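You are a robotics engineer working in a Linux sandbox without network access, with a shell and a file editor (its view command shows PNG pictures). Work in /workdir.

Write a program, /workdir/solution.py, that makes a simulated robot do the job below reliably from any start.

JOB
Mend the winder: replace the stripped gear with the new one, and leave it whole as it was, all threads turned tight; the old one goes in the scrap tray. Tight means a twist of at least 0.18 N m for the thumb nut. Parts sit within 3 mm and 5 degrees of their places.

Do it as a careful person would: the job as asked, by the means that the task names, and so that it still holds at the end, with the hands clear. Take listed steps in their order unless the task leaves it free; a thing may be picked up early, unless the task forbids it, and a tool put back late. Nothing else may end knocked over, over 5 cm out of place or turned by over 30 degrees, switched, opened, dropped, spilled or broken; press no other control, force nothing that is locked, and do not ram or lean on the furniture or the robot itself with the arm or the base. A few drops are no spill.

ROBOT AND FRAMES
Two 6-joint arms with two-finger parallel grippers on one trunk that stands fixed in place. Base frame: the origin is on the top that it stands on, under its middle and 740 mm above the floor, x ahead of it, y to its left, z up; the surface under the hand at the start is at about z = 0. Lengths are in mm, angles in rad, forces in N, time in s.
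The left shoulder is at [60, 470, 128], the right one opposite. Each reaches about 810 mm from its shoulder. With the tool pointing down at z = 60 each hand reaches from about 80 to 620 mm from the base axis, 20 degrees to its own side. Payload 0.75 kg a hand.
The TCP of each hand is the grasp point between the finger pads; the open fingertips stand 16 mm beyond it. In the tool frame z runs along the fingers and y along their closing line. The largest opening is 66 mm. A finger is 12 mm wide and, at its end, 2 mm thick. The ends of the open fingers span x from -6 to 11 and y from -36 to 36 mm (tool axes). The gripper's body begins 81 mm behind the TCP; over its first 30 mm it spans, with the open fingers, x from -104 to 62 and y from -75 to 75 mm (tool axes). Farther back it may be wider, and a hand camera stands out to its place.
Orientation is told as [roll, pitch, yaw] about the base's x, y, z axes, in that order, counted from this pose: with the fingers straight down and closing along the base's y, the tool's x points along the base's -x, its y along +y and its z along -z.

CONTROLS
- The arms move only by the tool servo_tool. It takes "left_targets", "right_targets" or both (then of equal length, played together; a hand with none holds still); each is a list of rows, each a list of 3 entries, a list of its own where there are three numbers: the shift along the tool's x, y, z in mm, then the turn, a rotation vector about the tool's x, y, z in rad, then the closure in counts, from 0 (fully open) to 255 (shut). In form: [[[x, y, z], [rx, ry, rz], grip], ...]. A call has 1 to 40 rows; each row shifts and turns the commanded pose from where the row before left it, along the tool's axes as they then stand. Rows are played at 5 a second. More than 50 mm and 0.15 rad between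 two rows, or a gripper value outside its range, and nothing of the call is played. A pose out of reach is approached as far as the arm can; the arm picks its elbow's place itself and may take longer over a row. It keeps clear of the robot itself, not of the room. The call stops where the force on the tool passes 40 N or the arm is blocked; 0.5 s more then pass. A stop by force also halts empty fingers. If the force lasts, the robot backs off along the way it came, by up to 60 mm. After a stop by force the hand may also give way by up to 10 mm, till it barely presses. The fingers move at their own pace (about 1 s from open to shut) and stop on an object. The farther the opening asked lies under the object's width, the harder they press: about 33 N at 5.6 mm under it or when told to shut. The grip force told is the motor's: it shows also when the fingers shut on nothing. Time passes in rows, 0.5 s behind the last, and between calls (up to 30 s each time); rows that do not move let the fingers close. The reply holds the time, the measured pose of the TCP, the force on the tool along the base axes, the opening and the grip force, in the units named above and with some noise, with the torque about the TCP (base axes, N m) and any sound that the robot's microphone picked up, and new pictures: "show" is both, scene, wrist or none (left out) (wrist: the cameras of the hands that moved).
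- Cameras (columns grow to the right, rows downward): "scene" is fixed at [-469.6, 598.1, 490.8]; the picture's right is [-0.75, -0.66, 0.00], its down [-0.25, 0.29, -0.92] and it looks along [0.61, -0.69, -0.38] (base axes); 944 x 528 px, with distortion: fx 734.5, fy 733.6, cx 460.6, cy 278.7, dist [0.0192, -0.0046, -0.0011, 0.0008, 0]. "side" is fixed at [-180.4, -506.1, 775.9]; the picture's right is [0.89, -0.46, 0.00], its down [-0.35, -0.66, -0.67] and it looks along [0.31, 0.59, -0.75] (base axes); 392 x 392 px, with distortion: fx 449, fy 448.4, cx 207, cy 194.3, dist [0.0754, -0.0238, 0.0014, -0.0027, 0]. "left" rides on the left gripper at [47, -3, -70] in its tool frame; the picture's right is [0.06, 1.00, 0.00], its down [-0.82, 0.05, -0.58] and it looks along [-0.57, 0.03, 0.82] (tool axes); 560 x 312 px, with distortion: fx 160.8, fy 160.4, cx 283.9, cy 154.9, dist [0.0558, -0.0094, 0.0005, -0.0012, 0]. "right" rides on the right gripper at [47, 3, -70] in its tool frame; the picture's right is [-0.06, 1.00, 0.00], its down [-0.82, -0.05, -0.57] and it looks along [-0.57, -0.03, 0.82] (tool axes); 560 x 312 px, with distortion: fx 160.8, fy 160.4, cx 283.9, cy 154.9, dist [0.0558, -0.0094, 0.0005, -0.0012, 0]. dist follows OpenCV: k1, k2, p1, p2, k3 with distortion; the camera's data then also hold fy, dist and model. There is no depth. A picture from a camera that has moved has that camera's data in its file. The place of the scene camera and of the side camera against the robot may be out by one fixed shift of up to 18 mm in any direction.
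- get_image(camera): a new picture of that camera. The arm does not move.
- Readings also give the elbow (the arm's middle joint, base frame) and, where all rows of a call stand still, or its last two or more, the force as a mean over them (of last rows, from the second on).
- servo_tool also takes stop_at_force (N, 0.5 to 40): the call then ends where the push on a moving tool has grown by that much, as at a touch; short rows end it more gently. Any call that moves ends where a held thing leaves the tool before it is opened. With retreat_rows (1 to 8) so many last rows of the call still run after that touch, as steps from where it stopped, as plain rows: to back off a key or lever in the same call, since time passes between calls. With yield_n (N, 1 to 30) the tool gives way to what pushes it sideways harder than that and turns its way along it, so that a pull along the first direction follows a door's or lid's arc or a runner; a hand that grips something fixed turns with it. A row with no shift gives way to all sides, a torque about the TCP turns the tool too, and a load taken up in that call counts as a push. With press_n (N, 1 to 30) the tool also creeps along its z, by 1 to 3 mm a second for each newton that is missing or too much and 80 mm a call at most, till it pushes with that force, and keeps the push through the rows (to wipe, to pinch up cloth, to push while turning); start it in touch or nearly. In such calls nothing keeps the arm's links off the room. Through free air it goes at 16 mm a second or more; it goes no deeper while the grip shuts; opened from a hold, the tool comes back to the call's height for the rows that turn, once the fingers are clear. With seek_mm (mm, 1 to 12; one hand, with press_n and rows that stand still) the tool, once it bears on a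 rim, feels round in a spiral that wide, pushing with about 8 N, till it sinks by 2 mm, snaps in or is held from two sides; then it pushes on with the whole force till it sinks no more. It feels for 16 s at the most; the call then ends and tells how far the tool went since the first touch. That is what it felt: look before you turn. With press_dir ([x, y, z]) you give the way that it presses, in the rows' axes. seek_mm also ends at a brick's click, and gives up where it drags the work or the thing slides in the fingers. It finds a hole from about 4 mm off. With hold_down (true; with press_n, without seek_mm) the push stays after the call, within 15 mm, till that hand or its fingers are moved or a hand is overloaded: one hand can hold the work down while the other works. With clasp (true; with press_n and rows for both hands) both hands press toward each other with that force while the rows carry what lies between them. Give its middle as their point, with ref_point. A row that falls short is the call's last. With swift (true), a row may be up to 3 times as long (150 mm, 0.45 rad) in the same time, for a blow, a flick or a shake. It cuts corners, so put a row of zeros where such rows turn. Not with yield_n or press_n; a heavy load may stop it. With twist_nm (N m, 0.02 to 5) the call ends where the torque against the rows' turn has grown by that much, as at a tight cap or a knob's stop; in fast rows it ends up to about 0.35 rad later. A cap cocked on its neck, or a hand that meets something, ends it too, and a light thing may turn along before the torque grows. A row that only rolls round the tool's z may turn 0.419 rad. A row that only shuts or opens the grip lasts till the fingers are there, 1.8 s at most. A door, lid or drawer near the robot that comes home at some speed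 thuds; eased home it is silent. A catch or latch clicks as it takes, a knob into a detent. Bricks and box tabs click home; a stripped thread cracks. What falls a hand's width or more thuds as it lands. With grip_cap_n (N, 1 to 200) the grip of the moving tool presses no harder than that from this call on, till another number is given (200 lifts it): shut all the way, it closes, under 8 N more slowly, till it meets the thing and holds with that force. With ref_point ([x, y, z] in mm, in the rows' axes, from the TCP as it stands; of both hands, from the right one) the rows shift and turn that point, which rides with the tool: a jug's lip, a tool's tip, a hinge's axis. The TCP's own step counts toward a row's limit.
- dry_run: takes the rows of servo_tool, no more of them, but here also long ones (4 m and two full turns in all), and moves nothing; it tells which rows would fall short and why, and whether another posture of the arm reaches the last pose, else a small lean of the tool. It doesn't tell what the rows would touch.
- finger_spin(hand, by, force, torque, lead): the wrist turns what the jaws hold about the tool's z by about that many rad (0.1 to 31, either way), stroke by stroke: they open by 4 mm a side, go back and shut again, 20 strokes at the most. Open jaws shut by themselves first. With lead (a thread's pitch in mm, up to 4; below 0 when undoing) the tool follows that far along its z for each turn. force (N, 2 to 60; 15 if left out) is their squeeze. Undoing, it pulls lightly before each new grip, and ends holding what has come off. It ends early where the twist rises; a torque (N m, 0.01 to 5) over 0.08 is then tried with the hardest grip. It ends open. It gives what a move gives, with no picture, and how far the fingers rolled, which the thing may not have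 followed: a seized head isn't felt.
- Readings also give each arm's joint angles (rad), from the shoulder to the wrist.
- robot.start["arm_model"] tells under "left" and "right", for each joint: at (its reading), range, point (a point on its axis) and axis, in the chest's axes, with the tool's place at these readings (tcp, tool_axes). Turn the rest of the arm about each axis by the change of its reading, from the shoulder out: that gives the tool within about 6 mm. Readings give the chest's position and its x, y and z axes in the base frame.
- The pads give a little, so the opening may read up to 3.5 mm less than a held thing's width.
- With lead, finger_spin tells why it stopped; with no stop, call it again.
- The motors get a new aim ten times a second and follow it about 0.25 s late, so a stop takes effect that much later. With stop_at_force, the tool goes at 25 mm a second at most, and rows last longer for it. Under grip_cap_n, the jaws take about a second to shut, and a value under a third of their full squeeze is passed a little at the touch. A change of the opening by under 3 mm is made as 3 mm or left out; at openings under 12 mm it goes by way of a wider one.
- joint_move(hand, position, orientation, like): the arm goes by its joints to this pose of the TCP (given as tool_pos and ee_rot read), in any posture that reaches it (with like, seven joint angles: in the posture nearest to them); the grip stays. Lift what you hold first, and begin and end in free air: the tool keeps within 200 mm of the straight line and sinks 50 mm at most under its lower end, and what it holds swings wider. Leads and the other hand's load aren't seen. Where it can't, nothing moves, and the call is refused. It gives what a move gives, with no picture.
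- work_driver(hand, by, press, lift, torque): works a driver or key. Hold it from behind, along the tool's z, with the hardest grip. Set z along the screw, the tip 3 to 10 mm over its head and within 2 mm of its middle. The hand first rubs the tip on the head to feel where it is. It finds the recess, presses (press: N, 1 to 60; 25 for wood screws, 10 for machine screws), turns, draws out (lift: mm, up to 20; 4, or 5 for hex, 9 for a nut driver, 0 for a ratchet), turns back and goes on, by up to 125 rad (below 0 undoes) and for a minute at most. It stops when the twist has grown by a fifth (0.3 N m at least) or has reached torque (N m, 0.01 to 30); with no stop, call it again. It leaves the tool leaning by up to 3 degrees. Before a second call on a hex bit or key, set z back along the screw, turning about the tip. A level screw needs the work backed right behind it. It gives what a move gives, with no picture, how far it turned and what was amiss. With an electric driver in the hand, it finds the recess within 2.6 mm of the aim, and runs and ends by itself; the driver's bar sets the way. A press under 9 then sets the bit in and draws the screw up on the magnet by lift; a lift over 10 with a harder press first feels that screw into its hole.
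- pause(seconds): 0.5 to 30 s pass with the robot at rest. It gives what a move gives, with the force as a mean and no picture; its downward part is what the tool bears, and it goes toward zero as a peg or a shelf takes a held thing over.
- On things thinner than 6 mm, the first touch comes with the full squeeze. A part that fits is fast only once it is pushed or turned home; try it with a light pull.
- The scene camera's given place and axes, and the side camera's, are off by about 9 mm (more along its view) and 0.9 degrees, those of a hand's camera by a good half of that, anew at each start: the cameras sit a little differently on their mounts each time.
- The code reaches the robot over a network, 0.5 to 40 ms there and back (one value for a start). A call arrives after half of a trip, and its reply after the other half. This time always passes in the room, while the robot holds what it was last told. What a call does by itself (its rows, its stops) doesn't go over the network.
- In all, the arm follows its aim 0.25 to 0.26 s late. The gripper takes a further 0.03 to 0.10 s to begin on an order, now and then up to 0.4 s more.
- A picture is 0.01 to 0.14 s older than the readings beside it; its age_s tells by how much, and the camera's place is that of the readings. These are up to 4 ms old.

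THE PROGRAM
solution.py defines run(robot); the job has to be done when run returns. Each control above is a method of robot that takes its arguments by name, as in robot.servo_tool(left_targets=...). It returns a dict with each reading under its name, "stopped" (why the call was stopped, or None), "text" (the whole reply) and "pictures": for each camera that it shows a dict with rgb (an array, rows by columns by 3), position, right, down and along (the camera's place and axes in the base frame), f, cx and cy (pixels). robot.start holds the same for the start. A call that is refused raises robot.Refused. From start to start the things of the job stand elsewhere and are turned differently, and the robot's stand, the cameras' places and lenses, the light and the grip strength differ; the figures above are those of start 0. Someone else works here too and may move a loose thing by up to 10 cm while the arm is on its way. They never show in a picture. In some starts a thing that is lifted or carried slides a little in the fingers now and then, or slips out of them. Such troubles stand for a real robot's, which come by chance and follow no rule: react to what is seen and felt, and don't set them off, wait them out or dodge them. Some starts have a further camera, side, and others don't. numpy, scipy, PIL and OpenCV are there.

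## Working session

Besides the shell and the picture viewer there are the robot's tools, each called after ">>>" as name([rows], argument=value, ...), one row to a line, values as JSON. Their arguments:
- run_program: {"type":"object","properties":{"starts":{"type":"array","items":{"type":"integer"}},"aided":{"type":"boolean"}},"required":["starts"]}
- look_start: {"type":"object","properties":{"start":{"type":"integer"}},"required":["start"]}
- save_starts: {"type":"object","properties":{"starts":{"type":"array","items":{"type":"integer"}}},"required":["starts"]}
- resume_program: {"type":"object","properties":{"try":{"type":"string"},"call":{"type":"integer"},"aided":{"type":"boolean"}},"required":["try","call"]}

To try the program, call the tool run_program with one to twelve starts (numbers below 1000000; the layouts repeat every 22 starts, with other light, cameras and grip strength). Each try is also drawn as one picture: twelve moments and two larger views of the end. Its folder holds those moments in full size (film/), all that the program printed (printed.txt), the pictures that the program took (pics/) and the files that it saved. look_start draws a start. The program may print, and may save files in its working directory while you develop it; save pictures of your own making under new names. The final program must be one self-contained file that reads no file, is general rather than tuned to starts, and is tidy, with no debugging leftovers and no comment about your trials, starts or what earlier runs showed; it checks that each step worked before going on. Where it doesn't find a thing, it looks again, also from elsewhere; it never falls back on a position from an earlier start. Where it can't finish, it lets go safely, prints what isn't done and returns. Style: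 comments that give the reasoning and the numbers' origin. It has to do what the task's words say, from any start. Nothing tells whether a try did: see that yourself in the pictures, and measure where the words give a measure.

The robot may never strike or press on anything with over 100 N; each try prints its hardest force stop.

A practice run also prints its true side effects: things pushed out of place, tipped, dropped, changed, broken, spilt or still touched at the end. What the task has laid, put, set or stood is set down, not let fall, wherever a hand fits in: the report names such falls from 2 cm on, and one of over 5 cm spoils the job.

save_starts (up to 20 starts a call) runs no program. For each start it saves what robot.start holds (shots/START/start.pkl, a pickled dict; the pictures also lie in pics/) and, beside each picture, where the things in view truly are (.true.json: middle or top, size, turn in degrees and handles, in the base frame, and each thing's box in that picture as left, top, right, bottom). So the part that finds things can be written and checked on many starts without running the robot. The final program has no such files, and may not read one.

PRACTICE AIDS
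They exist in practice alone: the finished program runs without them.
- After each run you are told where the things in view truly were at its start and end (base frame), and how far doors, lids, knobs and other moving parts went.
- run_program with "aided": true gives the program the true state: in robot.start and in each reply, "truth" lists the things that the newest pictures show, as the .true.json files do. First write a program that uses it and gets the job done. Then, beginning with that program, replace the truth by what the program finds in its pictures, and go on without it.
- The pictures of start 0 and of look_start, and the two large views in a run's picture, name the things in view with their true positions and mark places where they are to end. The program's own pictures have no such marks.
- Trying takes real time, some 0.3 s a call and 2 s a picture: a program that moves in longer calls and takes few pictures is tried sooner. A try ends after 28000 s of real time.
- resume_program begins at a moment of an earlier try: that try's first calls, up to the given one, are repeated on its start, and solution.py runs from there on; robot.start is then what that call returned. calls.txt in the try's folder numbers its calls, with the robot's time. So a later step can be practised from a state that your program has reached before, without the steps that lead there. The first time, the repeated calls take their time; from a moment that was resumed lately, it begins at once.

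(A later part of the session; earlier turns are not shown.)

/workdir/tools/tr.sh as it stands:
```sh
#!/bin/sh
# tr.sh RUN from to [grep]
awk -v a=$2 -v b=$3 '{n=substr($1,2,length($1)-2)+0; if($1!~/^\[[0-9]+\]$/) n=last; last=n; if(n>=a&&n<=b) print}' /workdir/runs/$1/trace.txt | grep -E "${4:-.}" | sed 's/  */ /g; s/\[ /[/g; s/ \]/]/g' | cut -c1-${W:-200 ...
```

>>> run_program(starts=[1,2,3,4,6,7,8,9,11,12,14,16], aided=true)

```text
start 1: the program ran to its end; ended at 236 s after 92 calls; force stops 0; side effects: none; picture: runs/021_start1/film.png
truly, at the start (base frame, mm): drive gear middle [285.0, 160.0, 47.0], turned -90.0 degrees; cone gear middle [285.0, 55.0, 44.0], turned -90.0 degrees; new gear middle [131.0, -38.0, 11.0], turned 25.0 degrees; gear cover middle [285.0, 115.0, 37.0], turned -90.0 degrees; thumb nut middle [285.0, 100.0, 65.0], turned -90.0 degrees; crank middle [285.0, 181.0, 88.0], turned -90.0 degrees; yarn cone middle [285.0, 55.0, 99.0], turned -90.0 degrees; winder scrap top [280.0, 390.0, 4.0], turned -90.0 degrees; scrap tray middle [280.0, 390.0, 11.0], turned -90.0 degrees; leaflet middle [546.0, 288.0, 133.0], turned -95.0 degrees; yarn cake middle [615.0, -405.0, 30.0], turned -180.0 degrees
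truly, at the end (base frame, mm): drive gear middle [285.0, 160.0, 47.0], turned -91.0 degrees; cone gear middle [285.0, 55.0, 44.0], turned -90.0 degrees; new gear middle [131.0, -38.0, 11.0], turned 25.0 degrees; gear cover middle [285.0, 115.0, 37.0], turned -90.0 degrees; thumb nut middle [392.0, 104.0, 6.0], turned 158.0 degrees; crank middle [390.0, 196.0, 20.0], turned -92.0 degrees; yarn cone middle [396.0, 39.0, 41.0], turned -90.0 degrees; winder scrap top [280.0, 390.0, 4.0], turned -90.0 degrees; scrap tray middle [280.0, 390.0, 11.0], turned -90.0 degrees; leaflet middle [546.0, 288.0, 133.0], turned -95.0 degrees; yarn cake middle [615.0, -405.0, 30.0], turned -180.0 degrees; yarn cake middle [650.0, -510.0, 30.0], turned -180.0 degrees
[92] Stopped, as there is no free place for the thumb nut. Not done: taking the thumb nut off; taking the cover off; putting the stripped gear in the tray; fitting the new gear; fitting the cover; screwing the thumb nut tight; fitting the crank; fitting the yarn cone; taking the hands away.

start 2: the program ran to its end; ended at 597 s after 345 calls; force stops 0; side effects: none; picture: runs/021_start2/film.png
truly, at the start (base frame, mm): drive gear middle [285.0, 160.0, 47.0], turned -90.0 degrees; cone gear middle [285.0, 55.0, 44.0], turned -90.0 degrees; new gear middle [101.0, 73.0, 11.0], turned 139.0 degrees; gear cover middle [285.0, 115.0, 37.0], turned -90.0 degrees; thumb nut middle [285.0, 100.0, 65.0], turned -90.0 degrees; crank middle [285.0, 181.0, 88.0], turned -90.0 degrees; yarn cone middle [285.0, 55.0, 99.0], turned -90.0 degrees; winder scrap top [280.0, 390.0, 4.0], turned -90.0 degrees; scrap tray middle [280.0, 390.0, 11.0], turned -90.0 degrees; leaflet middle [555.0, 255.0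, 133.0], turned -80.0 degrees; yarn cake middle [615.0, -405.0, 30.0], turned -180.0 degrees
truly, at the end (base frame, mm): drive gear middle [285.0, 160.0, 47.0], turned -90.0 degrees; cone gear middle [285.0, 55.0, 44.0], turned -90.0 degrees; new gear middle [285.0, 100.0, 29.0], turned -36.0 degrees; gear cover middle [286.0, 115.0, 37.0], turned -90.0 degrees; thumb nut middle [285.0, 100.0, 65.0], turned -40.0 degrees; crank middle [285.0, 182.0, 88.0], turned -90.0 degrees; yarn cone middle [285.0, 55.0, 99.0], turned -90.0 degrees; stripped gear middle [289.0, 391.0, 15.0], turned -159.0 degrees; winder scrap top [280.0, 390.0, 4.0], turned -90.0 degrees; scrap tray middle [280.0, 390.0, 11.0], turned -90.0 degrees; yarn cake middle [615.0, -405.0, 30.0], turned -180.0 degrees; leaflet middle [555.0, 255.0, 133.0], turned -80.0 degrees; yarn cake middle [650.0, -510.0, 30.0], turned -180.0 degrees; yarn cake middle [650.0, -300.0, 30.0], turned -180.0 degrees
[213] While screwing the thumb nut tight: the thumb nut has not caught the thread.
[345] The winder is mended.

start 3: the program ran to its end; ended at 109 s after 56 calls; force stops 7, the hardest at 51 N; side effects: none; picture: runs/021_start3/film.png
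truly, at the start (base frame, mm): drive gear middle [235.0, 160.0, 47.0], turned -90.0 degrees; cone gear middle [235.0, 55.0, 44.0], turned -90.0 degrees; new gear middle [130.0, -173.0, 11.0], turned 71.0 degrees; gear cover middle [235.0, 115.0, 37.0], turned -90.0 degrees; thumb nut middle [235.0, 100.0, 65.0], turned -90.0 degrees; crank middle [235.0, 181.0, 88.0], turned -90.0 degrees; yarn cone middle [235.0, 55.0, 99.0], turned -90.0 degrees; winder scrap top [230.0, 390.0, 4.0], turned -90.0 degrees; leaflet middle [422.0, 244.0, 133.0], turned -88.0 degrees; scrap tray middle [230.0, 390.0, 11.0], turned -90.0 degrees; yarn cake middle [565.0, -405.0, 30.0], turned -180.0 degrees; yarn cake middle [600.0, -510.0, 30.0], turned -180.0 degrees
truly, at the end (base frame, mm): drive gear middle [235.0, 160.0, 47.0], turned -90.0 degrees; cone gear middle [235.0, 55.0, 44.0], turned -90.0 degrees; new gear middle [133.0, -155.0, 11.0], turned 71.0 degrees; gear cover middle [235.0, 115.0, 37.0], turned -90.0 degrees; thumb nut middle [235.0, 100.0, 65.0], turned -90.0 degrees; crank middle [235.0, 181.0, 88.0], turned -90.0 degrees; yarn cone middle [235.0, 55.0, 99.0], turned -90.0 degrees; winder scrap top [230.0, 390.0, 4.0], turned -90.0 degrees; scrap tray middle [230.0, 390.0, 11.0], turned -90.0 degrees; leaflet middle [422.0, 244.0, 133.0], turned -88.0 degrees; yarn cake middle [565.0, -405.0, 30.0], turned -180.0 degrees; yarn cake middle [600.0, -510.0, 30.0], turned -180.0 degrees; yarn cake middle [600.0, -300.0, 30.0], turned -180.0 degrees
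[17] While bringing the new gear within reach: stopped in row 5 (right hand): the force on the tool passed its limit at 45 N (the readings are from after the stop); the commanded pose is now the measured one.
[23] While bringing the new gear within reach: stopped in row 5 (right hand): the force on the tool passed its limit at 46 N (the readings are from after the stop); the commanded pose is now the measured one.
[29] While bringing the new gear within reach: stopped in row 5 (right hand): the force on the tool passed its limit at 51 N (the readings are from after the stop); the commanded pose is now the measured one.
[37] While bringing the new gear within reach: stopped in row 5 (right hand): the force on the tool passed its limit at 48 N (the readings are from after the stop); the commanded pose is now the measured one.
[42] While bringing the new gear within reach: stopped in row 5 (right hand): the force on the tool passed its limit at 48 N (the readings are from after the stop); the commanded pose is now the measured one.
[47] While bringing the new gear within reach: stopped in row 5 (right hand): the force on the tool passed its limit at 46 N (the readings are from after the stop); the commanded pose is now the measured one.
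[53] While bringing the new gear within reach: stopped in row 5 (right hand): the force on the tool passed its limit at 45 N (the readings are from after the stop); the commanded pose is now the measured one.
[56] Stopped, as it went wrong too often. Not done: bringing the new gear within reach; taking the yarn cone off; taking the crank off; taking the thumb nut off; taking the cover off; putting the stripped gear in the tray; fitting the new gear; fitting the cover; screwing the thumb nut tight; fitting the crank; fitting the yarn cone; taking the hands away.

start 4: the program ran to its end; ended at 168 s after 83 calls; force stops 7, the hardest at 56 N; side effects: none; picture: runs/021_start4/film.png
truly, at the start (base frame, mm): drive gear middle [235.0, 260.0, 47.0], turned -90.0 degrees; cone gear middle [235.0, 155.0, 44.0], turned -90.0 degrees; new gear middle [287.0, -78.0, 11.0], turned -42.0 degrees; gear cover middle [235.0, 215.0, 37.0], turned -90.0 degrees; thumb nut middle [235.0, 200.0, 65.0], turned -90.0 degrees; crank middle [235.0, 281.0, 88.0], turned -90.0 degrees; yarn cone middle [235.0, 155.0, 99.0], turned -90.0 degrees; winder scrap top [230.0, 490.0, 4.0], turned -90.0 degrees; scrap tray middle [230.0, 490.0, 11.0], turned -90.0 degrees; leaflet middle [449.0, 177.0, 133.0], turned -94.0 degrees; yarn cake middle [600.0, -410.0, 30.0], turned -180.0 degrees; yarn cake middle [565.0, -305.0, 30.0], turned -180.0 degrees
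truly, at the end (base frame, mm): drive gear middle [235.0, 260.0, 47.0], turned -92.0 degrees; cone gear middle [235.0, 155.0, 44.0], turned -92.0 degrees; new gear middle [116.0, 72.0, 11.0], turned -36.0 degrees; gear cover middle [235.0, 215.0, 37.0], turned -90.0 degrees; thumb nut middle [235.0, 200.0, 65.0], turned -90.0 degrees; crank middle [235.0, 281.0, 88.0], turned -92.0 degrees; yarn cone middle [258.0, 24.0, 41.0], turned -56.0 degrees; winder scrap top [230.0, 490.0, 4.0], turned -90.0 degrees; scrap tray middle [230.0, 490.0, 11.0], turned -90.0 degrees; leaflet middle [449.0, 177.0, 133.0], turned -94.0 degrees
[50] While taking the crank off: stopped in row 5 (left hand): the force on the tool passed its limit at 47 N (the readings are from after the stop); the commanded pose is now the measured one.
[55] While taking the crank off: stopped in row 5 (left hand): the force on the tool passed its limit at 56 N (the readings are from after the stop); the commanded pose is now the measured one.
[60] While taking the crank off: stopped in row 5 (left hand): the force on the tool passed its limit at 47 N (the readings are from after the stop); the commanded pose is now the measured one.
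[65] While taking the crank off: stopped in row 5 (left hand): the force on the tool passed its limit at 55 N (the readings are from after the stop); the commanded pose is now the measured one.
[70] While taking the crank off: stopped in row 5 (left hand): the force on the tool passed its limit at 54 N (the readings are from after the stop); the commanded pose is now the measured one.
[75] While taking the crank off: stopped in row 5 (left hand): the force on the tool passed its limit at 47 N (the readings are from after the stop); the commanded pose is now the measured one.
[80] While taking the crank off: stopped in row 5 (left hand): the force on the tool passed its limit at 56 N (the readings are from after the stop); the commanded pose is now the measured one.
[83] Stopped, as it went wrong too often. Not done: taking the crank off; taking the thumb nut off; taking the cover off; putting the stripped gear in the tray; fitting the new gear; fitting the cover; screwing the thumb nut tight; fitting the crank; fitting the yarn cone; taking the hands away.

start 6: the program ran to its end; ended at 616 s after 369 calls; force stops 0; side effects: none; picture: runs/021_start6/film.png
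truly, at the start (base frame, mm): drive gear middle [235.0, 210.0, 47.0], turned -90.0 degrees; cone gear middle [235.0, 105.0, 44.0], turned -90.0 degrees; new gear middle [194.0, -73.0, 11.0], turned -177.0 degrees; gear cover middle [235.0, 165.0, 37.0], turned -90.0 degrees; thumb nut middle [235.0, 150.0, 65.0], turned -90.0 degrees; crank middle [235.0, 231.0, 88.0], turned -90.0 degrees; yarn cone middle [235.0, 105.0, 99.0], turned -90.0 degrees; winder scrap top [230.0, 440.0, 4.0], turned -90.0 degrees; scrap tray middle [230.0, 440.0, 11.0], turned -90.0 degrees; yarn cake middle [565.0, -355.0, 30.0], turned -180.0 degrees; yarn cake middle [600.0, -460.0, 30.0], turned -180.0 degrees; leaflet middle [531.0, 248.0, 133.0], turned -83.0 degrees
truly, at the end (base frame, mm): drive gear middle [235.0, 210.0, 47.0], turned -91.0 degrees; cone gear middle [235.0, 105.0, 44.0], turned -91.0 degrees; new gear middle [235.0, 150.0, 29.0], turned -89.0 degrees; gear cover middle [235.0, 165.0, 37.0], turned -89.0 degrees; thumb nut middle [235.0, 150.0, 65.0], turned -117.0 degrees; crank middle [234.0, 231.0, 88.0], turned -89.0 degrees; yarn cone middle [235.0, 105.0, 99.0], turned -90.0 degrees; stripped gear middle [236.0, 442.0, 15.0], turned -141.0 degrees; winder scrap top [230.0, 440.0, 4.0], turned -90.0 degrees; scrap tray middle [230.0, 440.0, 11.0], turned -90.0 degrees; leaflet middle [531.0, 248.0, 133.0], turned -83.0 degrees; yarn cake middle [565.0, -355.0, 30.0], turned -180.0 degrees; yarn cake middle [600.0, -460.0, 30.0], turned -180.0 degrees
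[141] While fitting the new gear: the hand does not get down to the new gear.
[354] While fitting the yarn cone: the yarn cone does not sit right.
[356] While fitting the yarn cone: the yarn cone does not sit right.
[358] While fitting the yarn cone: the yarn cone does not sit right.
[360] While fitting the yarn cone: the yarn cone does not sit right.
[362] While fitting the yarn cone: the yarn cone does not sit right.
[364] While fitting the yarn cone: the yarn cone does not sit right.
[366] While fitting the yarn cone: the yarn cone does not sit right.
[369] Stopped, as it went wrong too often. Not done: fitting the yarn cone; taking the hands away.

start 7: the program ran to its end; ended at 264 s after 95 calls; force stops 0; side effects: none; picture: runs/021_start7/film.png
truly, at the start (base frame, mm): drive gear middle [285.0, 260.0, 47.0], turned -90.0 degrees; cone gear middle [285.0, 155.0, 44.0], turned -90.0 degrees; new gear middle [294.0, -12.0, 11.0], turned -66.0 degrees; gear cover middle [285.0, 215.0, 37.0], turned -90.0 degrees; thumb nut middle [285.0, 200.0, 65.0], turned -90.0 degrees; crank middle [285.0, 281.0, 88.0], turned -90.0 degrees; yarn cone middle [285.0, 155.0, 99.0], turned -90.0 degrees; winder scrap top [280.0, 490.0, 4.0], turned -90.0 degrees; scrap tray middle [280.0, 490.0, 11.0], turned -90.0 degrees; leaflet middle [573.0, 222.0, 133.0], turned -79.0 degrees
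truly, at the end (base frame, mm): drive gear middle [285.0, 260.0, 47.0], turned -90.0 degrees; cone gear middle [285.0, 155.0, 44.0], turned -90.0 degrees; new gear middle [294.0, -12.0, 11.0], turned -66.0 degrees; gear cover middle [285.0, 215.0, 37.0], turned -90.0 degrees; thumb nut middle [374.0, 168.0, 14.0], turned 4.0 degrees; crank middle [397.0, 283.0, 20.0], turned -88.0 degrees; yarn cone middle [402.0, 143.0, 41.0], turned -87.0 degrees; winder scrap top [280.0, 490.0, 4.0], turned -90.0 degrees; scrap tray middle [280.0, 490.0, 11.0], turned -90.0 degrees; leaflet middle [573.0, 222.0, 133.0], turned -79.0 degrees
[89] While giving up: there is no free place for the thumb nut.
[95] Stopped, as there is no free place for the thumb nut. Not done: taking the thumb nut off; taking the cover off; putting the stripped gear in the tray; fitting the new gear; fitting the cover; screwing the thumb nut tight; fitting the crank; fitting the yarn cone; taking the hands away.

start 8: the program ran to its end; ended at 599 s after 348 calls; force stops 0; side effects: none; picture: runs/021_start8/film.png
truly, at the start (base frame, mm): drive gear middle [285.0, 210.0, 47.0], turned -90.0 degrees; cone gear middle [285.0, 105.0, 44.0], turned -90.0 degrees; new gear middle [240.0, -125.0, 11.0], turned -7.0 degrees; gear cover middle [285.0, 165.0, 37.0], turned -90.0 degrees; thumb nut middle [285.0, 150.0, 65.0], turned -90.0 degrees; crank middle [285.0, 231.0, 88.0], turned -90.0 degrees; yarn cone middle [285.0, 105.0, 99.0], turned -90.0 degrees; winder scrap top [280.0, 440.0, 4.0], turned -90.0 degrees; scrap tray middle [280.0, 440.0, 11.0], turned -90.0 degrees; leaflet middle [500.0, 300.0, 133.0], turned -80.0 degrees; yarn cake middle [615.0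, -355.0, 30.0], turned -180.0 degrees
truly, at the end (base frame, mm): drive gear middle [285.0, 210.0, 47.0], turned -90.0 degrees; cone gear middle [285.0, 105.0, 44.0], turned -90.0 degrees; new gear middle [285.0, 150.0, 29.0], turned 72.0 degrees; gear cover middle [285.0, 165.0, 37.0], turned -90.0 degrees; thumb nut middle [285.0, 150.0, 65.0], turned -41.0 degrees; crank middle [285.0, 231.0, 88.0], turned -90.0 degrees; yarn cone middle [285.0, 105.0, 99.0], turned -89.0 degrees; stripped gear middle [281.0, 440.0, 15.0], turned -159.0 degrees; winder scrap top [280.0, 440.0, 4.0], turned -90.0 degrees; scrap tray middle [280.0, 440.0, 11.0], turned -90.0 degrees; leaflet middle [500.0, 300.0, 133.0], turned -80.0 degrees
[348] The winder is mended.

start 9: the program ran to its end; ended at 652 s after 374 calls; force stops 1, the hardest at 40 N; side effects: none; picture: runs/021_start9/film.png
truly, at the start (base frame, mm): drive gear middle [285.0, 110.0, 47.0], turned -90.0 degrees; cone gear middle [285.0, 5.0, 44.0], turned -90.0 degrees; new gear middle [215.0, -167.0, 11.0], turned -138.0 degrees; gear cover middle [285.0, 65.0, 37.0], turned -90.0 degrees; thumb nut middle [285.0, 50.0, 65.0], turned -90.0 degrees; crank middle [285.0, 131.0, 88.0], turned -90.0 degrees; yarn cone middle [285.0, 5.0, 99.0], turned -90.0 degrees; winder scrap top [280.0, 340.0, 4.0], turned -90.0 degrees; leaflet middle [492.0, 286.0, 133.0], turned -92.0 degrees; scrap tray middle [280.0, 340.0, 11.0], turned -90.0 degrees
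truly, at the end (base frame, mm): drive gear middle [285.0, 110.0, 47.0], turned -90.0 degrees; cone gear middle [285.0, 5.0, 44.0], turned -95.0 degrees; new gear middle [285.0, 50.0, 29.0], turned -73.0 degrees; gear cover middle [285.0, 65.0, 37.0], turned -89.0 degrees; thumb nut middle [285.0, 50.0, 65.0], turned -137.0 degrees; crank middle [284.0, 131.0, 88.0], turned -89.0 degrees; yarn cone middle [285.0, 5.0, 99.0], turned -90.0 degrees; stripped gear middle [283.0, 340.0, 15.0], turned -161.0 degrees; winder scrap top [280.0, 340.0, 4.0], turned -90.0 degrees; scrap tray middle [280.0, 340.0, 11.0], turned -90.0 degrees; leaflet middle [492.0, 286.0, 133.0], turned -92.0 degrees; yarn cake middle [615.0, -455.0, 30.0], turned 180.0 degrees; yarn cake middle [650.0, -560.0, 30.0], turned 180.0 degrees; yarn cake middle [650.0, -350.0, 30.0], turned 180.0 degrees
[222] While screwing the thumb nut tight: the thumb nut has not caught the thread.
[235] While screwing the thumb nut tight: the thumb nut has not caught the thread.
[374] The winder is mended.

start 11: the program ran to its end; ended at 571 s after 330 calls; force stops 0; side effects: none; picture: runs/021_start11/film.png
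truly, at the start (base frame, mm): drive gear middle [285.0, 210.0, 47.0], turned -90.0 degrees; cone gear middle [285.0, 105.0, 44.0], turned -90.0 degrees; new gear middle [251.0, -83.0, 11.0], turned 51.0 degrees; gear cover middle [285.0, 165.0, 37.0], turned -90.0 degrees; thumb nut middle [285.0, 150.0, 65.0], turned -90.0 degrees; crank middle [285.0, 231.0, 88.0], turned -90.0 degrees; yarn cone middle [285.0, 105.0, 99.0], turned -90.0 degrees; winder scrap top [280.0, 440.0, 4.0], turned -90.0 degrees; scrap tray middle [280.0, 440.0, 11.0], turned -90.0 degrees; yarn cake middle [615.0, -355.0, 30.0], turned -180.0 degrees
truly, at the end (base frame, mm): drive gear middle [285.0, 210.0, 47.0], turned -90.0 degrees; cone gear middle [285.0, 105.0, 44.0], turned -90.0 degrees; new gear middle [285.0, 150.0, 29.0], turned 126.0 degrees; gear cover middle [285.0, 164.0, 37.0], turned -90.0 degrees; thumb nut middle [285.0, 150.0, 65.0], turned -51.0 degrees; crank middle [284.0, 231.0, 88.0], turned -89.0 degrees; yarn cone middle [285.0, 105.0, 99.0], turned -90.0 degrees; stripped gear middle [283.0, 440.0, 15.0], turned -162.0 degrees; winder scrap top [280.0, 440.0, 4.0], turned -90.0 degrees; scrap tray middle [280.0, 440.0, 11.0], turned -90.0 degrees; leaflet middle [598.0, 290.0, 133.0], turned -89.0 degrees; yarn cake middle [615.0, -355.0, 30.0], turned -180.0 degrees
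[330] The winder is mended.

start 12: the program ran to its end; ended at 599 s after 331 calls; force stops 0; side effects: none; picture: runs/021_start12/film.png
truly, at the start (base frame, mm): drive gear middle [235.0, 260.0, 47.0], turned -90.0 degrees; cone gear middle [235.0, 155.0, 44.0], turned -90.0 degrees; new gear middle [167.0, -16.0, 11.0], turned -177.0 degrees; gear cover middle [235.0, 215.0, 37.0], turned -90.0 degrees; thumb nut middle [235.0, 200.0, 65.0], turned -90.0 degrees; crank middle [235.0, 281.0, 88.0], turned -90.0 degrees; yarn cone middle [235.0, 155.0, 99.0], turned -90.0 degrees; winder scrap top [230.0, 490.0, 4.0], turned -90.0 degrees; scrap tray middle [230.0, 490.0, 11.0], turned -90.0 degrees; leaflet middle [456.0, 244.0, 133.0], turned -90.0 degrees; yarn cake middle [600.0, -410.0, 30.0], turned -180.0 degrees; yarn cake middle [565.0, -305.0, 30.0], turned -180.0 degrees
truly, at the end (base frame, mm): drive gear middle [235.0, 260.0, 47.0], turned -90.0 degrees; cone gear middle [235.0, 155.0, 44.0], turned -90.0 degrees; new gear middle [235.0, 200.0, 29.0], turned -108.0 degrees; gear cover middle [235.0, 214.0, 37.0], turned -90.0 degrees; thumb nut middle [235.0, 200.0, 65.0], turned -67.0 degrees; crank middle [235.0, 281.0, 88.0], turned -90.0 degrees; yarn cone middle [235.0, 155.0, 99.0], turned -90.0 degrees; stripped gear middle [232.0, 490.0, 15.0], turned -178.0 degrees; winder scrap top [230.0, 490.0, 4.0], turned -90.0 degrees; scrap tray middle [230.0, 490.0, 11.0], turned -90.0 degrees; leaflet middle [456.0, 244.0, 133.0], turned -90.0 degrees; yarn cake middle [600.0, -410.0, 30.0], turned -180.0 degrees; yarn cake middle [565.0, -305.0, 30.0], turned -180.0 degrees
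[201] While screwing the thumb nut tight: the thumb nut has not caught the thread.
[331] The winder is mended.

start 14: the program ran to its end; ended at 637 s after 354 calls; force stops 1, the hardest at 40 N; side effects: none; picture: runs/021_start14/film.png
truly, at the start (base frame, mm): drive gear middle [235.0, 110.0, 47.0], turned -90.0 degrees; cone gear middle [235.0, 5.0, 44.0], turned -90.0 degrees; new gear middle [135.0, -220.0, 11.0], turned 176.0 degrees; gear cover middle [235.0, 65.0, 37.0], turned -90.0 degrees; thumb nut middle [235.0, 50.0, 65.0], turned -90.0 degrees; crank middle [235.0, 131.0, 88.0], turned -90.0 degrees; yarn cone middle [235.0, 5.0, 99.0], turned -90.0 degrees; winder scrap top [230.0, 340.0, 4.0], turned -90.0 degrees; leaflet middle [463.0, 216.0, 133.0], turned -88.0 degrees; scrap tray middle [230.0, 340.0, 11.0], turned -90.0 degrees
truly, at the end (base frame, mm): drive gear middle [235.0, 110.0, 47.0], turned -93.0 degrees; cone gear middle [235.0, 5.0, 44.0], turned -90.0 degrees; new gear middle [235.0, 50.0, 29.0], turned -108.0 degrees; gear cover middle [235.0, 64.0, 37.0], turned -90.0 degrees; thumb nut middle [235.0, 50.0, 65.0], turned -68.0 degrees; crank middle [235.0, 131.0, 88.0], turned -90.0 degrees; yarn cone middle [235.0, 5.0, 99.0], turned -90.0 degrees; stripped gear middle [233.0, 341.0, 15.0], turned 19.0 degrees; winder scrap top [230.0, 340.0, 4.0], turned -90.0 degrees; scrap tray middle [230.0, 340.0, 11.0], turned -90.0 degrees; leaflet middle [463.0, 216.0, 133.0], turned -88.0 degrees; yarn cake middle [565.0, -455.0, 30.0], turned 180.0 degrees; yarn cake middle [600.0, -560.0, 30.0], turned 180.0 degrees; yarn cake middle [600.0, -350.0, 30.0], turned 180.0 degrees
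[102] While taking the thumb nut off: stopped in row 7 (left hand): the held thing left the tool; the commanded pose is now the measured one.
[354] The winder is mended.

start 16: the program ran to its end; ended at 589 s after 329 calls; force stops 0; side effects: none; picture: runs/021_start16/film.png
truly, at the start (base frame, mm): drive gear middle [135.0, 60.0, 47.0], turned -90.0 degrees; cone gear middle [135.0, -45.0, 44.0], turned -90.0 degrees; new gear middle [203.0, -205.0, 11.0], turned -74.0 degrees; gear cover middle [135.0, 15.0, 37.0], turned -90.0 degrees; thumb nut middle [135.0, 0.0, 65.0], turned -90.0 degrees; crank middle [135.0, 81.0, 88.0], turned -90.0 degrees; yarn cone middle [135.0, -45.0, 99.0], turned -90.0 degrees; winder scrap top [130.0, 290.0, 4.0], turned -90.0 degrees; leaflet middle [456.0, 218.0, 133.0], turned -82.0 degrees; scrap tray middle [130.0, 290.0, 11.0], turned -90.0 degrees; yarn cake middle [500.0, -400.0, 30.0], turned 180.0 degrees
truly, at the end (base frame, mm): drive gear middle [135.0, 60.0, 47.0], turned -95.0 degrees; cone gear middle [135.0, -45.0, 44.0], turned -88.0 degrees; new gear middle [135.0, 0.0, 29.0], turned 35.0 degrees; gear cover middle [135.0, 16.0, 37.0], turned -90.0 degrees; thumb nut middle [135.0, 0.0, 65.0], turned -56.0 degrees; crank middle [135.0, 81.0, 88.0], turned -90.0 degrees; yarn cone middle [135.0, -45.0, 99.0], turned -90.0 degrees; stripped gear middle [127.0, 291.0, 15.0], turned 180.0 degrees; winder scrap top [130.0, 290.0, 4.0], turned -90.0 degrees; yarn cake middle [465.0, -505.0, 30.0], turned 180.0 degrees; yarn cake middle [500.0, -400.0, 30.0], turned 180.0 degrees; leaflet middle [456.0, 218.0, 133.0], turned -82.0 degrees; yarn cake middle [500.0, -610.0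, 30.0], turned 180.0 degrees; scrap tray middle [130.0, 290.0, 11.0], turned -90.0 degrees
[329] The winder is mended.
```

```bash
cd /workdir; W=180 tools/tr.sh 021_start3 12 23; echo; W=180 tools/tr.sh 021_start4 44 51; echo; W=180 tools/tr.sh 021_start6 136 146;  W=180 tools/tr.sh 021_start6 338 357 | grep -v "fix l True"
```

```text
[12] move 1 miss [2. -0. -1.3] hand [-101.4 -272.2 81.9] yaw -0.02 w 38.0 F [2.2 12.2 -1.6] Tz 0.02
[12] fix r False 0.00/0 hand [-101.1 -272.4 81.8] yaw -0.02 moved [0.3 -0.2 -0.1] 0.0deg
[12] find new gear [('0.73', [-114.0, -259.0, 0.0], 0)]
[12] track new gear True 0.30/168 0.89/168 [-113.1 -259.3 -1.] yaw -0.3 tilt 0.4 | TRUE [-105. -273. 11.] yaw 161 tilt 0 z [0.0, 22.0]
[13] move 1 miss [1.3 0.7 2.4] hand [-109.4 -259. 84.8] yaw -0.01 w 38.0 F [-1.2 -11.3 -1.7] Tz 0.02
[13] fix r False 0.00/0 hand [-109.4 -259. 84.8] yaw -0.01 moved [0. -0. -0.] 0.0deg
[13] track new gear True 0.92/168 [-112.2 -258.6 -0.9] yaw -0.4 tilt 0.6 | TRUE [-105. -273. 11.] yaw 161 tilt 0 z [0.0, 22.0]
[14] move 1 miss [-0.1 -0.4 2.2] hand [-109.9 -259.4 47.8] yaw -0.00 w 38.0 F [-0.4 2.5 6.1] Tz -0.01
[14] fix r False 0.00/0 hand [-109.9 -259.4 47.8] yaw -0.00 moved [0. -0. -0.] 0.0deg
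[14] track new gear True 0.87/160 [-111.6 -257. -1.] yaw -0.4 tilt 0.5 | TRUE [-105. -273. 11.] yaw 161 tilt 0 z [0.0, 22.0]
[16] settle 0.4 hand [-108.7 -257.2 45.4] yaw -0.01 w 38.0 F [2.4 4.1 0.6] Tz 0.00
[17] > stopped in row 5 (right hand): the force on the tool passed its limit at 45 N (the readings are from after the stop); the commanded pose is now the measured one
[17] PRINT While bringing the new gear within reach: stopped in row 5 (right hand): the force on the tool passed its limit at 45 N (the readings are from after the stop); the comma
[18] sync hand [-108.4 -255. 40.9] yaw -0.01 w 40.8 F [0.1 0. 7.] Tz 0.01
[19] move 1 miss [-1.3 -2.3 -1.8] hand [-109.7 -257.3 94.1] yaw -0.01 w 37.8 F [0.9 -0.2 -8.5] Tz 0.04
[19] fix r True 0.58/31 hand [-111.4 -257.9 93.3] yaw -0.01 moved [-1.7 -0.6 -0.8] 0.1deg
[20] move 1 miss [-1.3 -0.2 -2.9] hand [-110.4 -257.7 79.6] yaw -0.01 w 37.8 F [-0.2 2.3 6.4] Tz -0.07
[20] fix r False 0.00/0 hand [-110.4 -257.7 79.6] yaw -0.01 moved [0. -0. 0.] 0.0deg
[20] track new gear True 0.88/169 [-113.5 -256.6 -1.] yaw -0.3 tilt 0.5 | TRUE [-105. -270. 11.] yaw 162 tilt 0 z [0.0, 22.0]
[21] move 1 miss [-0.3 -0.7 1.] hand [-111.5 -257.5 46.4] yaw -0.01 w 37.8 F [1.1 2.5 6.5] Tz 0.01
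[21] fix r False 0.00/0 hand [-111.5 -257.5 46.5] yaw -0.01 moved [0. -0. 0.] 0.0deg
[21] track new gear True 0.86/159 [-113. -255.1 -1.] yaw -0.1 tilt 0.4 | TRUE [-105. -270. 11.] yaw 162 tilt 0 z [0.0, 22.0]
[22] settle 0.4 hand [-111. -255.4 45.8] yaw 0.00 w 37.8 F [0.7 -0.8 4.1] Tz 0.00
[23] > stopped in row 5 (right hand): the force on the tool passed its limit at 46 N (the readings are from after the stop); the commanded pose is now the measured one
[23] PRINT While bringing the new gear within reach: stopped in row 5 (right hand): the force on the tool passed its limit at 46 N (the readings are from after the stop); the comma

[44] touch 20.0 hand [10.3 -188.8 72.7] yaw 0.63 w 29.8 F [2.3 -5.4 12.2] Tz -0.02 load [14.6 -185.8 2.9]
[45] relax hand [10.2 -188.8 72.6] yaw 0.63 w 29.8 F [5.5 -9.6 7.2] Tz -0.03 load [14.5 -185.8 2.8]
[46] fingers 52 gf 0.1 hand [10.1 -189.2 71.5] yaw 0.63 w 51.7 F [4.6 -8.7 3.5] Tz -0.05
[47] move 1 miss [-0. 1.3 -7.6] hand [9.6 -187.6 118.9] yaw 0.63 w 51.7 F [-1.8 1.5 -8.] Tz 0.01
[47] fix l True 0.53/99 hand [9.4 -186.3 117.4] yaw 0.63 moved [-0.1 1.3 -1.5] 0.4deg
[47] track yarn cone True 0.83/182 [14.6 -183.5 2.1] yaw 36.1 tilt 0.8 | TRUE [23. -176. 41.] yaw 34 tilt 0 z [0.0, 81.0]
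[47] ===== taking the crank off t=106
[48] move 2 miss [0.5 2.1 2.9] hand [1. 60.2 142.4] yaw -1.31 w 39.8 F [7.9 -10.2 0.5] Tz 0.06
[48] fix l False 0.32/483 hand [0.5 60.2 142.2] yaw -1.31 moved [-0.5 -0. -0.2] 0.1deg
[49] move 1 miss [0.3 -0.9 1.2] hand [0.8 57.2 103.7] yaw -1.31 w 39.8 F [1.4 -0.6 6.1] Tz -0.05
[49] fix l False 0.24/448 hand [0.8 57.2 103.7] yaw -1.31 moved [-0. -0. -0.] 0.0deg
[49] settle 0.6 hand [0.8 57.2 103.7] yaw -1.31 w 39.8 F [1.4 -0.6 6.1] Tz -0.05
[50] > stopped in row 5 (left hand): the force on the tool passed its limit at 47 N (the readings are from after the stop); the commanded pose is now the measured one
[50] PRINT While taking the crank off: stopped in row 5 (left hand): the force on the tool passed its limit at 47 N (the readings are from after the stop); the commanded pose is no
[51] sync hand [2.1 56.7 99.4] yaw -1.31 w 39.8 F [0. 0. 6.1] Tz -0.03

[136] settle 2.2 hand [-39.7 -221.8 42.8] yaw 0.04 w 37.7 F [-3.2 11.4 -4.7] Tz 0.01
[137] move 1 miss [1.1 -0.2 -3.7] hand [-38.8 -222.8 25.5] yaw 0.04 w 37.7 F [3.1 -13.5 8.5] Tz -0.06
[137] fix l True 0.78/33 hand [-39. -222.7 25.6] yaw 0.04 moved [-0.2 0.1 0.1] 0.0deg
[137] track new gear True 0.76/139 [-41.8 -222.6 0.4] yaw 2.4 tilt 0.1 | TRUE [-41. -223. 11.] yaw -87 tilt 0 z [0.0, 22.0]
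[141] settle 4.7 hand [-38.6 -225.6 33.6] yaw 0.04 w 37.7 F [-4.3 16.6 -3.7] Tz 0.05
[141] PRINT While fitting the new gear: the hand does not get down to the new gear.
[142] sync hand [-39.3 -224.6 28.5] yaw 0.04 w 37.7 F [-0.3 2.9 2.7] Tz -0.01
[143] move 1 miss [1. 1.2 -0.5] hand [-38.2 -223.4 83.] yaw 0.04 w 37.7 F [-6.2 19.1 -6.1] Tz 0.02
[143] fix l True 0.82/79 hand [-37.9 -223.4 83.] yaw 0.04 moved [0.3 -0. -0.] 0.1deg
[144] move 1 miss [2.1 -0.4 4.2] hand [-37.8 -223.3 88.] yaw -0.23 w 37.7 F [6.8 -27. 2.2] Tz 0.02
[144] fix l True 0.93/105 hand [-38. -223.7 88.1] yaw -0.23 moved [-0.2 -0.4 0.] 0.1deg
[144] track new gear True 0.85/169 [-41.9 -222.9 1.3] yaw 2.3 tilt 0.5 | TRUE [-41. -223. 11.] yaw -88 tilt 0 z [0.0, 22.0]
[145] move 1 miss [0.2 -0.6 5.7] hand [-40.2 -224.1 53.5] yaw -0.22 w 37.7 F [2.7 -5.1 4.9] Tz 0.02
[145] fix l True 0.73/56 hand [-40.4 -224. 53.5] yaw -0.22 moved [-0.2 0.1 0.1] 0.0deg
[145] track new gear True 0.82/163 [-42.1 -223.1 0.9] yaw 2.3 tilt 0.2 | TRUE [-41. -223. 11.] yaw -88 tilt 0 z [0.0, 22.0]
[339] touch 19.6 hand [2.5 -45.5 128.5] yaw 0.00 w 30.9 F [1.8 -5. 14.8] Tz 0.02 load [0.8 -46.1 58.9]
[340] relax hand [2.6 -45.4 128.7] yaw 0.00 w 30.9 F [0.3 -0.2 0.8] Tz -0.03 load [0.9 -46. 59.1]
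[341] fingers 52 gf 0.0 hand [2.8 -45.4 128.8] yaw 0.00 w 51.7 F [0.7 -1.9 -1.3] Tz -0.01
[342] move 1 miss [0.3 0.9 0.7] hand [2.3 -44. 184.5] yaw 0.00 w 51.7 F [-0.3 0.3 -7.5] Tz 0.02
[342] find yarn cone [('0.95', [0.0, -45.0, 62.0], 0), ('0.92', [1.0, -46.0, 58.0], 0), ('0.92', [-2.0, -45.0, 66.0], 0), ('0.88', [-4.0, -45.0, 70.0], 0)]
[342] track yarn cone True 0.70/185 0.70/185 0.70/185 0.71/185 0.70/184 0.40/199 [-0.2 -45. 60.7] yaw -0.0 tilt 0.3 | TRUE [0. -45. 100.] yaw 0 tilt 0 z [59.0, 140.0]
[343] move 1 miss [0.1 -0.4 1.9] hand [4.1 -45.4 184.8] yaw -0.00 w 0.0 F [-6.9 12.2 -6.7] Tz -0.01
[344] move 1 miss [0.6 -0.8 1.8] hand [4.6 -45.8 169.7] yaw 0.00 w 0.0 F [0.6 -2.4 5.3] Tz -0.02
[345] move 1 miss [0.2 0.9 -0.2] hand [4.2 -44.1 160.6] yaw 0.00 w 0.0 F [2. -2.5 5.8] Tz 0.10
[347] touch 12.0 hand [4.6 -44.5 156.9] yaw -0.00 w 0.0 F [3.5 -6.8 12.1] Tz 0.05
[348] bear 8.0 hand [4.3 -44.7 157.] yaw -0.00 w 0.0 F [-0.1 -0.8 13.6] Tz 0.05
[349] bear 10.5 hand [4.3 -44.7 156.9] yaw -0.00 w 0.0 F [-0.5 0.9 14.9] Tz 0.02
[350] bear 13.0 hand [4.3 -44.8 156.9] yaw -0.00 w 0.0 F [-2.9 6.9 13.1] Tz -0.01
[351] > heard: snap
[351] bear 15.5 hand [4.5 -44.8 156.2] yaw 0.00 w 0.0 F [-2.8 5.4 16.5] Tz 0.01
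[352] relax hand [4.7 -44.7 156.] yaw 0.00 w 0.0 F [-0.3 0. 0.9] Tz 0.05
[353] move 1 miss [0.2 0.1 0.3] hand [4.2 -44.9 173.1] yaw -0.00 w 0.0 F [-0.4 -0.3 -7.3] Tz -0.02
[354] move 1 miss [-0.4 -0.6 -0.7] hand [3.6 -45.6 197.1] yaw 0.00 w 52.0 F [-0.2 -0.2 -7.5] Tz -0.04
[354] find yarn cone [('0.94', [0.0, -45.0, 62.0], 0), ('0.93', [1.0, -46.0, 58.0], 0), ('0.91', [-1.0, -45.0, 66.0], 0), ('0.88', [-1.0, -45.0, 70.0], 0)]
[354] track yarn cone True 0.67/184 0.67/184 0.67/184 0.67/184 0.61/186 0.40/199 [-0.1 -45.2 60.3] yaw -0.0 tilt 0.3 | TRUE [0. -45. 99.] yaw 0 tilt 0 z [58.0, 139.0]
[354] PRINT While fitting the yarn cone: the yarn cone does not sit right.
[355] sync hand [3.8 -45.5 196.9] yaw 0.00 w 52.0 F [1.2 -1.6 5.9] Tz 0.02
[356] move 1 miss [0.6 -0.5 0.2] hand [4.4 -46. 198.1] yaw 0.00 w 52.0 F [-3.5 9.4 -6.5] Tz -0.01
[356] PRINT While fitting the yarn cone: the yarn cone does not sit right.
[357] sync hand [4.4 -46.3 196.5] yaw 0.00 w 52.0 F [0.7 -0.8 3.9] Tz 0.04
```

```bash
cd /workdir && for r in 1 7; do grep -E "spot|cpu" runs/021_start$r/trace.txt | cut -c1-420; done; W=170 tools/tr.sh 021_start2 205 222 | grep -v "fix l True"; W=170 tools/tr.sh 021_start14 100 108| grep -v "fix l True"
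```

```text
[21] spot cover [-147.     1.5    0. ] yaw -0.0 tilt 0.0
[21] spot yarn cone [112.1 -62.    0. ] yaw -0.0 tilt 0.0
[34] spot cover [-147.     1.5    0. ] yaw -0.0 tilt 0.0
[34] spot crank [103.9  68.1   3.5] yaw -0.0 tilt 17.2
[78] spot cover [-147.     1.5    0. ] yaw -0.0 tilt 0.0
[80] spot cover [-147.     1.5    0. ] yaw -0.0 tilt 0.0
[80] spot thumb nut [103.1   8.1   0. ] yaw -0.0 tilt 0.0
[92] cpu {'align': 2.1, 'find_mount': 0.2, '__init__': 0.2, 'sync': 0.0, 'choose_route': 2.0, 'move': 0.9, 'find': 1.9, 'fix': 3.1, 'align_thing': 0.7, 'fit': 0.6, 'locate': 1.4, 'choose_viewpoint': 0.6, 'attempt': 18.1, 'choose_grip': 2.2, 'settle': 0.1, 'move_fingers': 0.0, 'check_grasp': 0.1, 'choose_spot': 18.9, 'choose_turn': 0.4, 'touch': 0.0, 'relax': 0.0, 'roll': 0.1}
[19] spot cover [-145.9   -6.3    0. ] yaw -0.0 tilt 0.0
[19] spot yarn cone [114.5 -53.9   0. ] yaw -0.0 tilt 0.0
[31] spot cover [-145.9   -6.3    0. ] yaw -0.0 tilt 0.0
[31] spot crank [113.5  56.1   3.5] yaw -0.0 tilt 17.2
[87] spot cover [-145.9   -6.3    0. ] yaw -0.0 tilt 0.0
[89] spot cover [-145.9   -6.3    0. ] yaw -0.0 tilt 0.0
[95] cpu {'align': 2.4, 'find_mount': 0.2, '__init__': 0.2, 'sync': 0.0, 'choose_route': 1.8, 'move': 1.0, 'find': 2.3, 'fix': 3.2, 'locate': 2.0, 'align_thing': 0.9, 'fit': 0.8, 'choose_viewpoint': 1.0, 'attempt': 19.3, 'choose_grip': 2.3, 'settle': 0.1, 'move_fingers': 0.0, 'check_grasp': 0.1, 'choose_spot': 18.5, 'choose_turn': 0.2, 'touch': 0.0, 'relax': 0.0, 'roll': 0.1}
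[205] move 2 miss [0.8 0.4 0.4] hand [0.8 0.5 103.6] yaw 1.70 w 25.9 F [11.4 -16.6 0.2] Tz -0.04 load [0.7 0.4 86.4]
[205] grasp thumb nut 0.90 in hand [0.5 -0.1 17.4] lean [-2.6 0.3] w 25.9 load [0.3 0.2 86.6] yaw -52.5 tilt 1.6 | TRUE [1. 0. 93.] yaw 26 tilt 1 z [87.0, 100.0]
[206] move 1 miss [-0.4 1.4 -1.1] hand [-0.3 1.1 88.3] yaw 1.71 w 25.9 F [-7.5 13.3 -1.8] Tz 0.03 load [-0.5 1.5 70.9]
[206] grasp thumb nut 0.87 in hand [0.7 -0. 17.3] lean [-3.1 0.3] w 25.9 load [-0.5 1.4 70.8] yaw -52.2 tilt 0.2 | TRUE [0. 1. 77.] yaw 27 tilt 3 z [70.0, 84.0]
[207] settle 0.8 hand [0.4 -0.2 89.2] yaw 1.71 w 25.9 F [1.8 -4.1 -6.2] Tz -0.01 load [0.4 -0.1 71.9]
[208] move 1 miss [0.2 -0.9 1.4] hand [0.3 -1.2 85.7] yaw 1.71 w 25.9 F [-1.2 4.8 3.] Tz -0.01 load [0.3 -1. 68.4]
[211] touch 10.4 hand [0.9 -2.9 83.5] yaw 1.71 w 25.9 F [4.6 -8.3 16.5] Tz -0.04 load [0.9 -2.8 66.2]
[212] roll -5.52 True hand [-1.2 -4.9 83.3] yaw 2.48 w 25.9 F [-0.1 -2. 14.5] Tz 0.08 load [-0.8 -4.5 66.]
[213] move 1 miss [1.5 -1.7 1.3] hand [0.3 -6.6 92.5] yaw 2.48 w 25.9 F [0.1 1.4 -10.2] Tz 0.00 load [0.8 -6.2 75.2]
[213] PRINT While screwing the thumb nut tight: the thumb nut has not caught the thread.
[214] sync hand [0.2 -6.6 91.3] yaw 2.48 w 25.9 F [-0.4 0.4 3.6] Tz 0.04 load [0.6 -6.2 74.]
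[215] move 1 miss [1.4 -2.4 3.2] hand [1.6 -8.9 104.5] yaw 2.48 w 25.9 F [0.2 1.9 -10.2] Tz -0.01 load [2.1 -8.7 87.2]
[215] grasp thumb nut 0.95 in hand [0.6 0. 16.7] lean [-3.7 0.2] w 25.9 load [1.7 -8.9 88.] yaw -7.8 tilt 3.3 | TRUE [3. -9. 94.] yaw 72 tilt 2 z [88.0, 101.0]
[217] move 1 miss [1.4 -2.2 3.1] hand [1.6 -2.7 105.8] yaw 1.70 w 25.9 F [-9.2 15.2 -3.9] Tz -0.04 load [1.5 -2.3 89.1]
[217] grasp thumb nut 0.94 in hand [0.5 -0. 16.6] lean [-3.3 0.2] w 25.9 load [1.6 -2.1 89.] yaw -52.5 tilt 0.2 | TRUE [2. -3. 95.] yaw 27 tilt 3 z [89.0, 102.0]
[218] move 1 miss [-0.6 -0.1 1.4] hand [-0.6 -0.5 90.] yaw 1.70 w 25.9 F [1.3 -3.8 6.4] Tz -0.05 load [-0.6 -0.2 73.4]
[218] grasp thumb nut 0.92 in hand [0.6 -0. 16.6] lean [-3.6 0.3] w 25.9 load [-0.3 -0.4 73.4] yaw -52.7 tilt 0.6 | TRUE [0. -1. 80.] yaw 27 tilt 3 z [73.0, 87.0]
[218] settle 0.8 hand [-0.2 -0.6 90.] yaw 1.70 w 25.9 F [1.3 -3.8 6.4] Tz -0.05 load [-0.3 -0.4 73.4]
[219] move 1 miss [0. 0.1 -0.3] hand [0.1 -0.3 83.3] yaw 1.71 w 25.0 F [-7.6 12.8 0.3] Tz 0.01 load [0.1 0.1 66.7]
[100] settle 0.9 hand [-0.6 -0.2 83.5] yaw 2.31 w 40.6 F [3.5 -8.7 2.3] Tz 0.02
[101] fingers 0 gf 33.5 hand [0. 0.1 82.3] yaw 2.31 w 25.2 F [3.7 -9.3 3.] Tz 0.00
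[102] > stopped in row 7 (left hand): the held thing left the tool; the commanded pose is now the measured one
[102] PRINT While taking the thumb nut off: stopped in row 7 (left hand): the held thing left the tool; the commanded pose is now the measured one.
[103] sync hand [17.5 10.4 81.6] yaw -2.03 w 0.0 F [-0.9 0.6 6.6] Tz 0.05
[104] fingers 14.0 gf 0.0 hand [19.8 11.6 81.4] yaw -2.02 w 13.8 F [0.8 1.8 6.5] Tz -0.01
[105] move 1 miss [-0.1 0.4 -2.5] hand [19.7 12.1 133.9] yaw -2.02 w 14.0 F [0.1 -0.5 -7.9] Tz 0.03
[106] move 1 miss [-1.2 0.8 -2.] hand [-2. 1.5 135.4] yaw -0.00 w 40.0 F [7.9 -14. 0.6] Tz -0.05
[106] track thumb nut True 0.80/75 [0.2 -0. 64.9] yaw -0.3 tilt 0.6 | TRUE [0. 0. 72.] yaw -20 tilt 0 z [66.0, 78.0]
[107] move 1 miss [1.6 -0.3 3.2] hand [2.2 -0.3 105.6] yaw -0.01 w 40.0 F [0.5 -1.3 4.8] Tz -0.06
[107] track thumb nut True 0.85/75 [0.4 -0.1 64.6] yaw -0.3 tilt 0.9 | TRUE [0. 0. 72.] yaw -20 tilt 0 z [66.0, 78.0]
[108] settle 0.4 hand [1.5 -0.1 102.7] yaw -0.00 w 40.0 F [3.9 -8. 3.6] Tz -0.08
```

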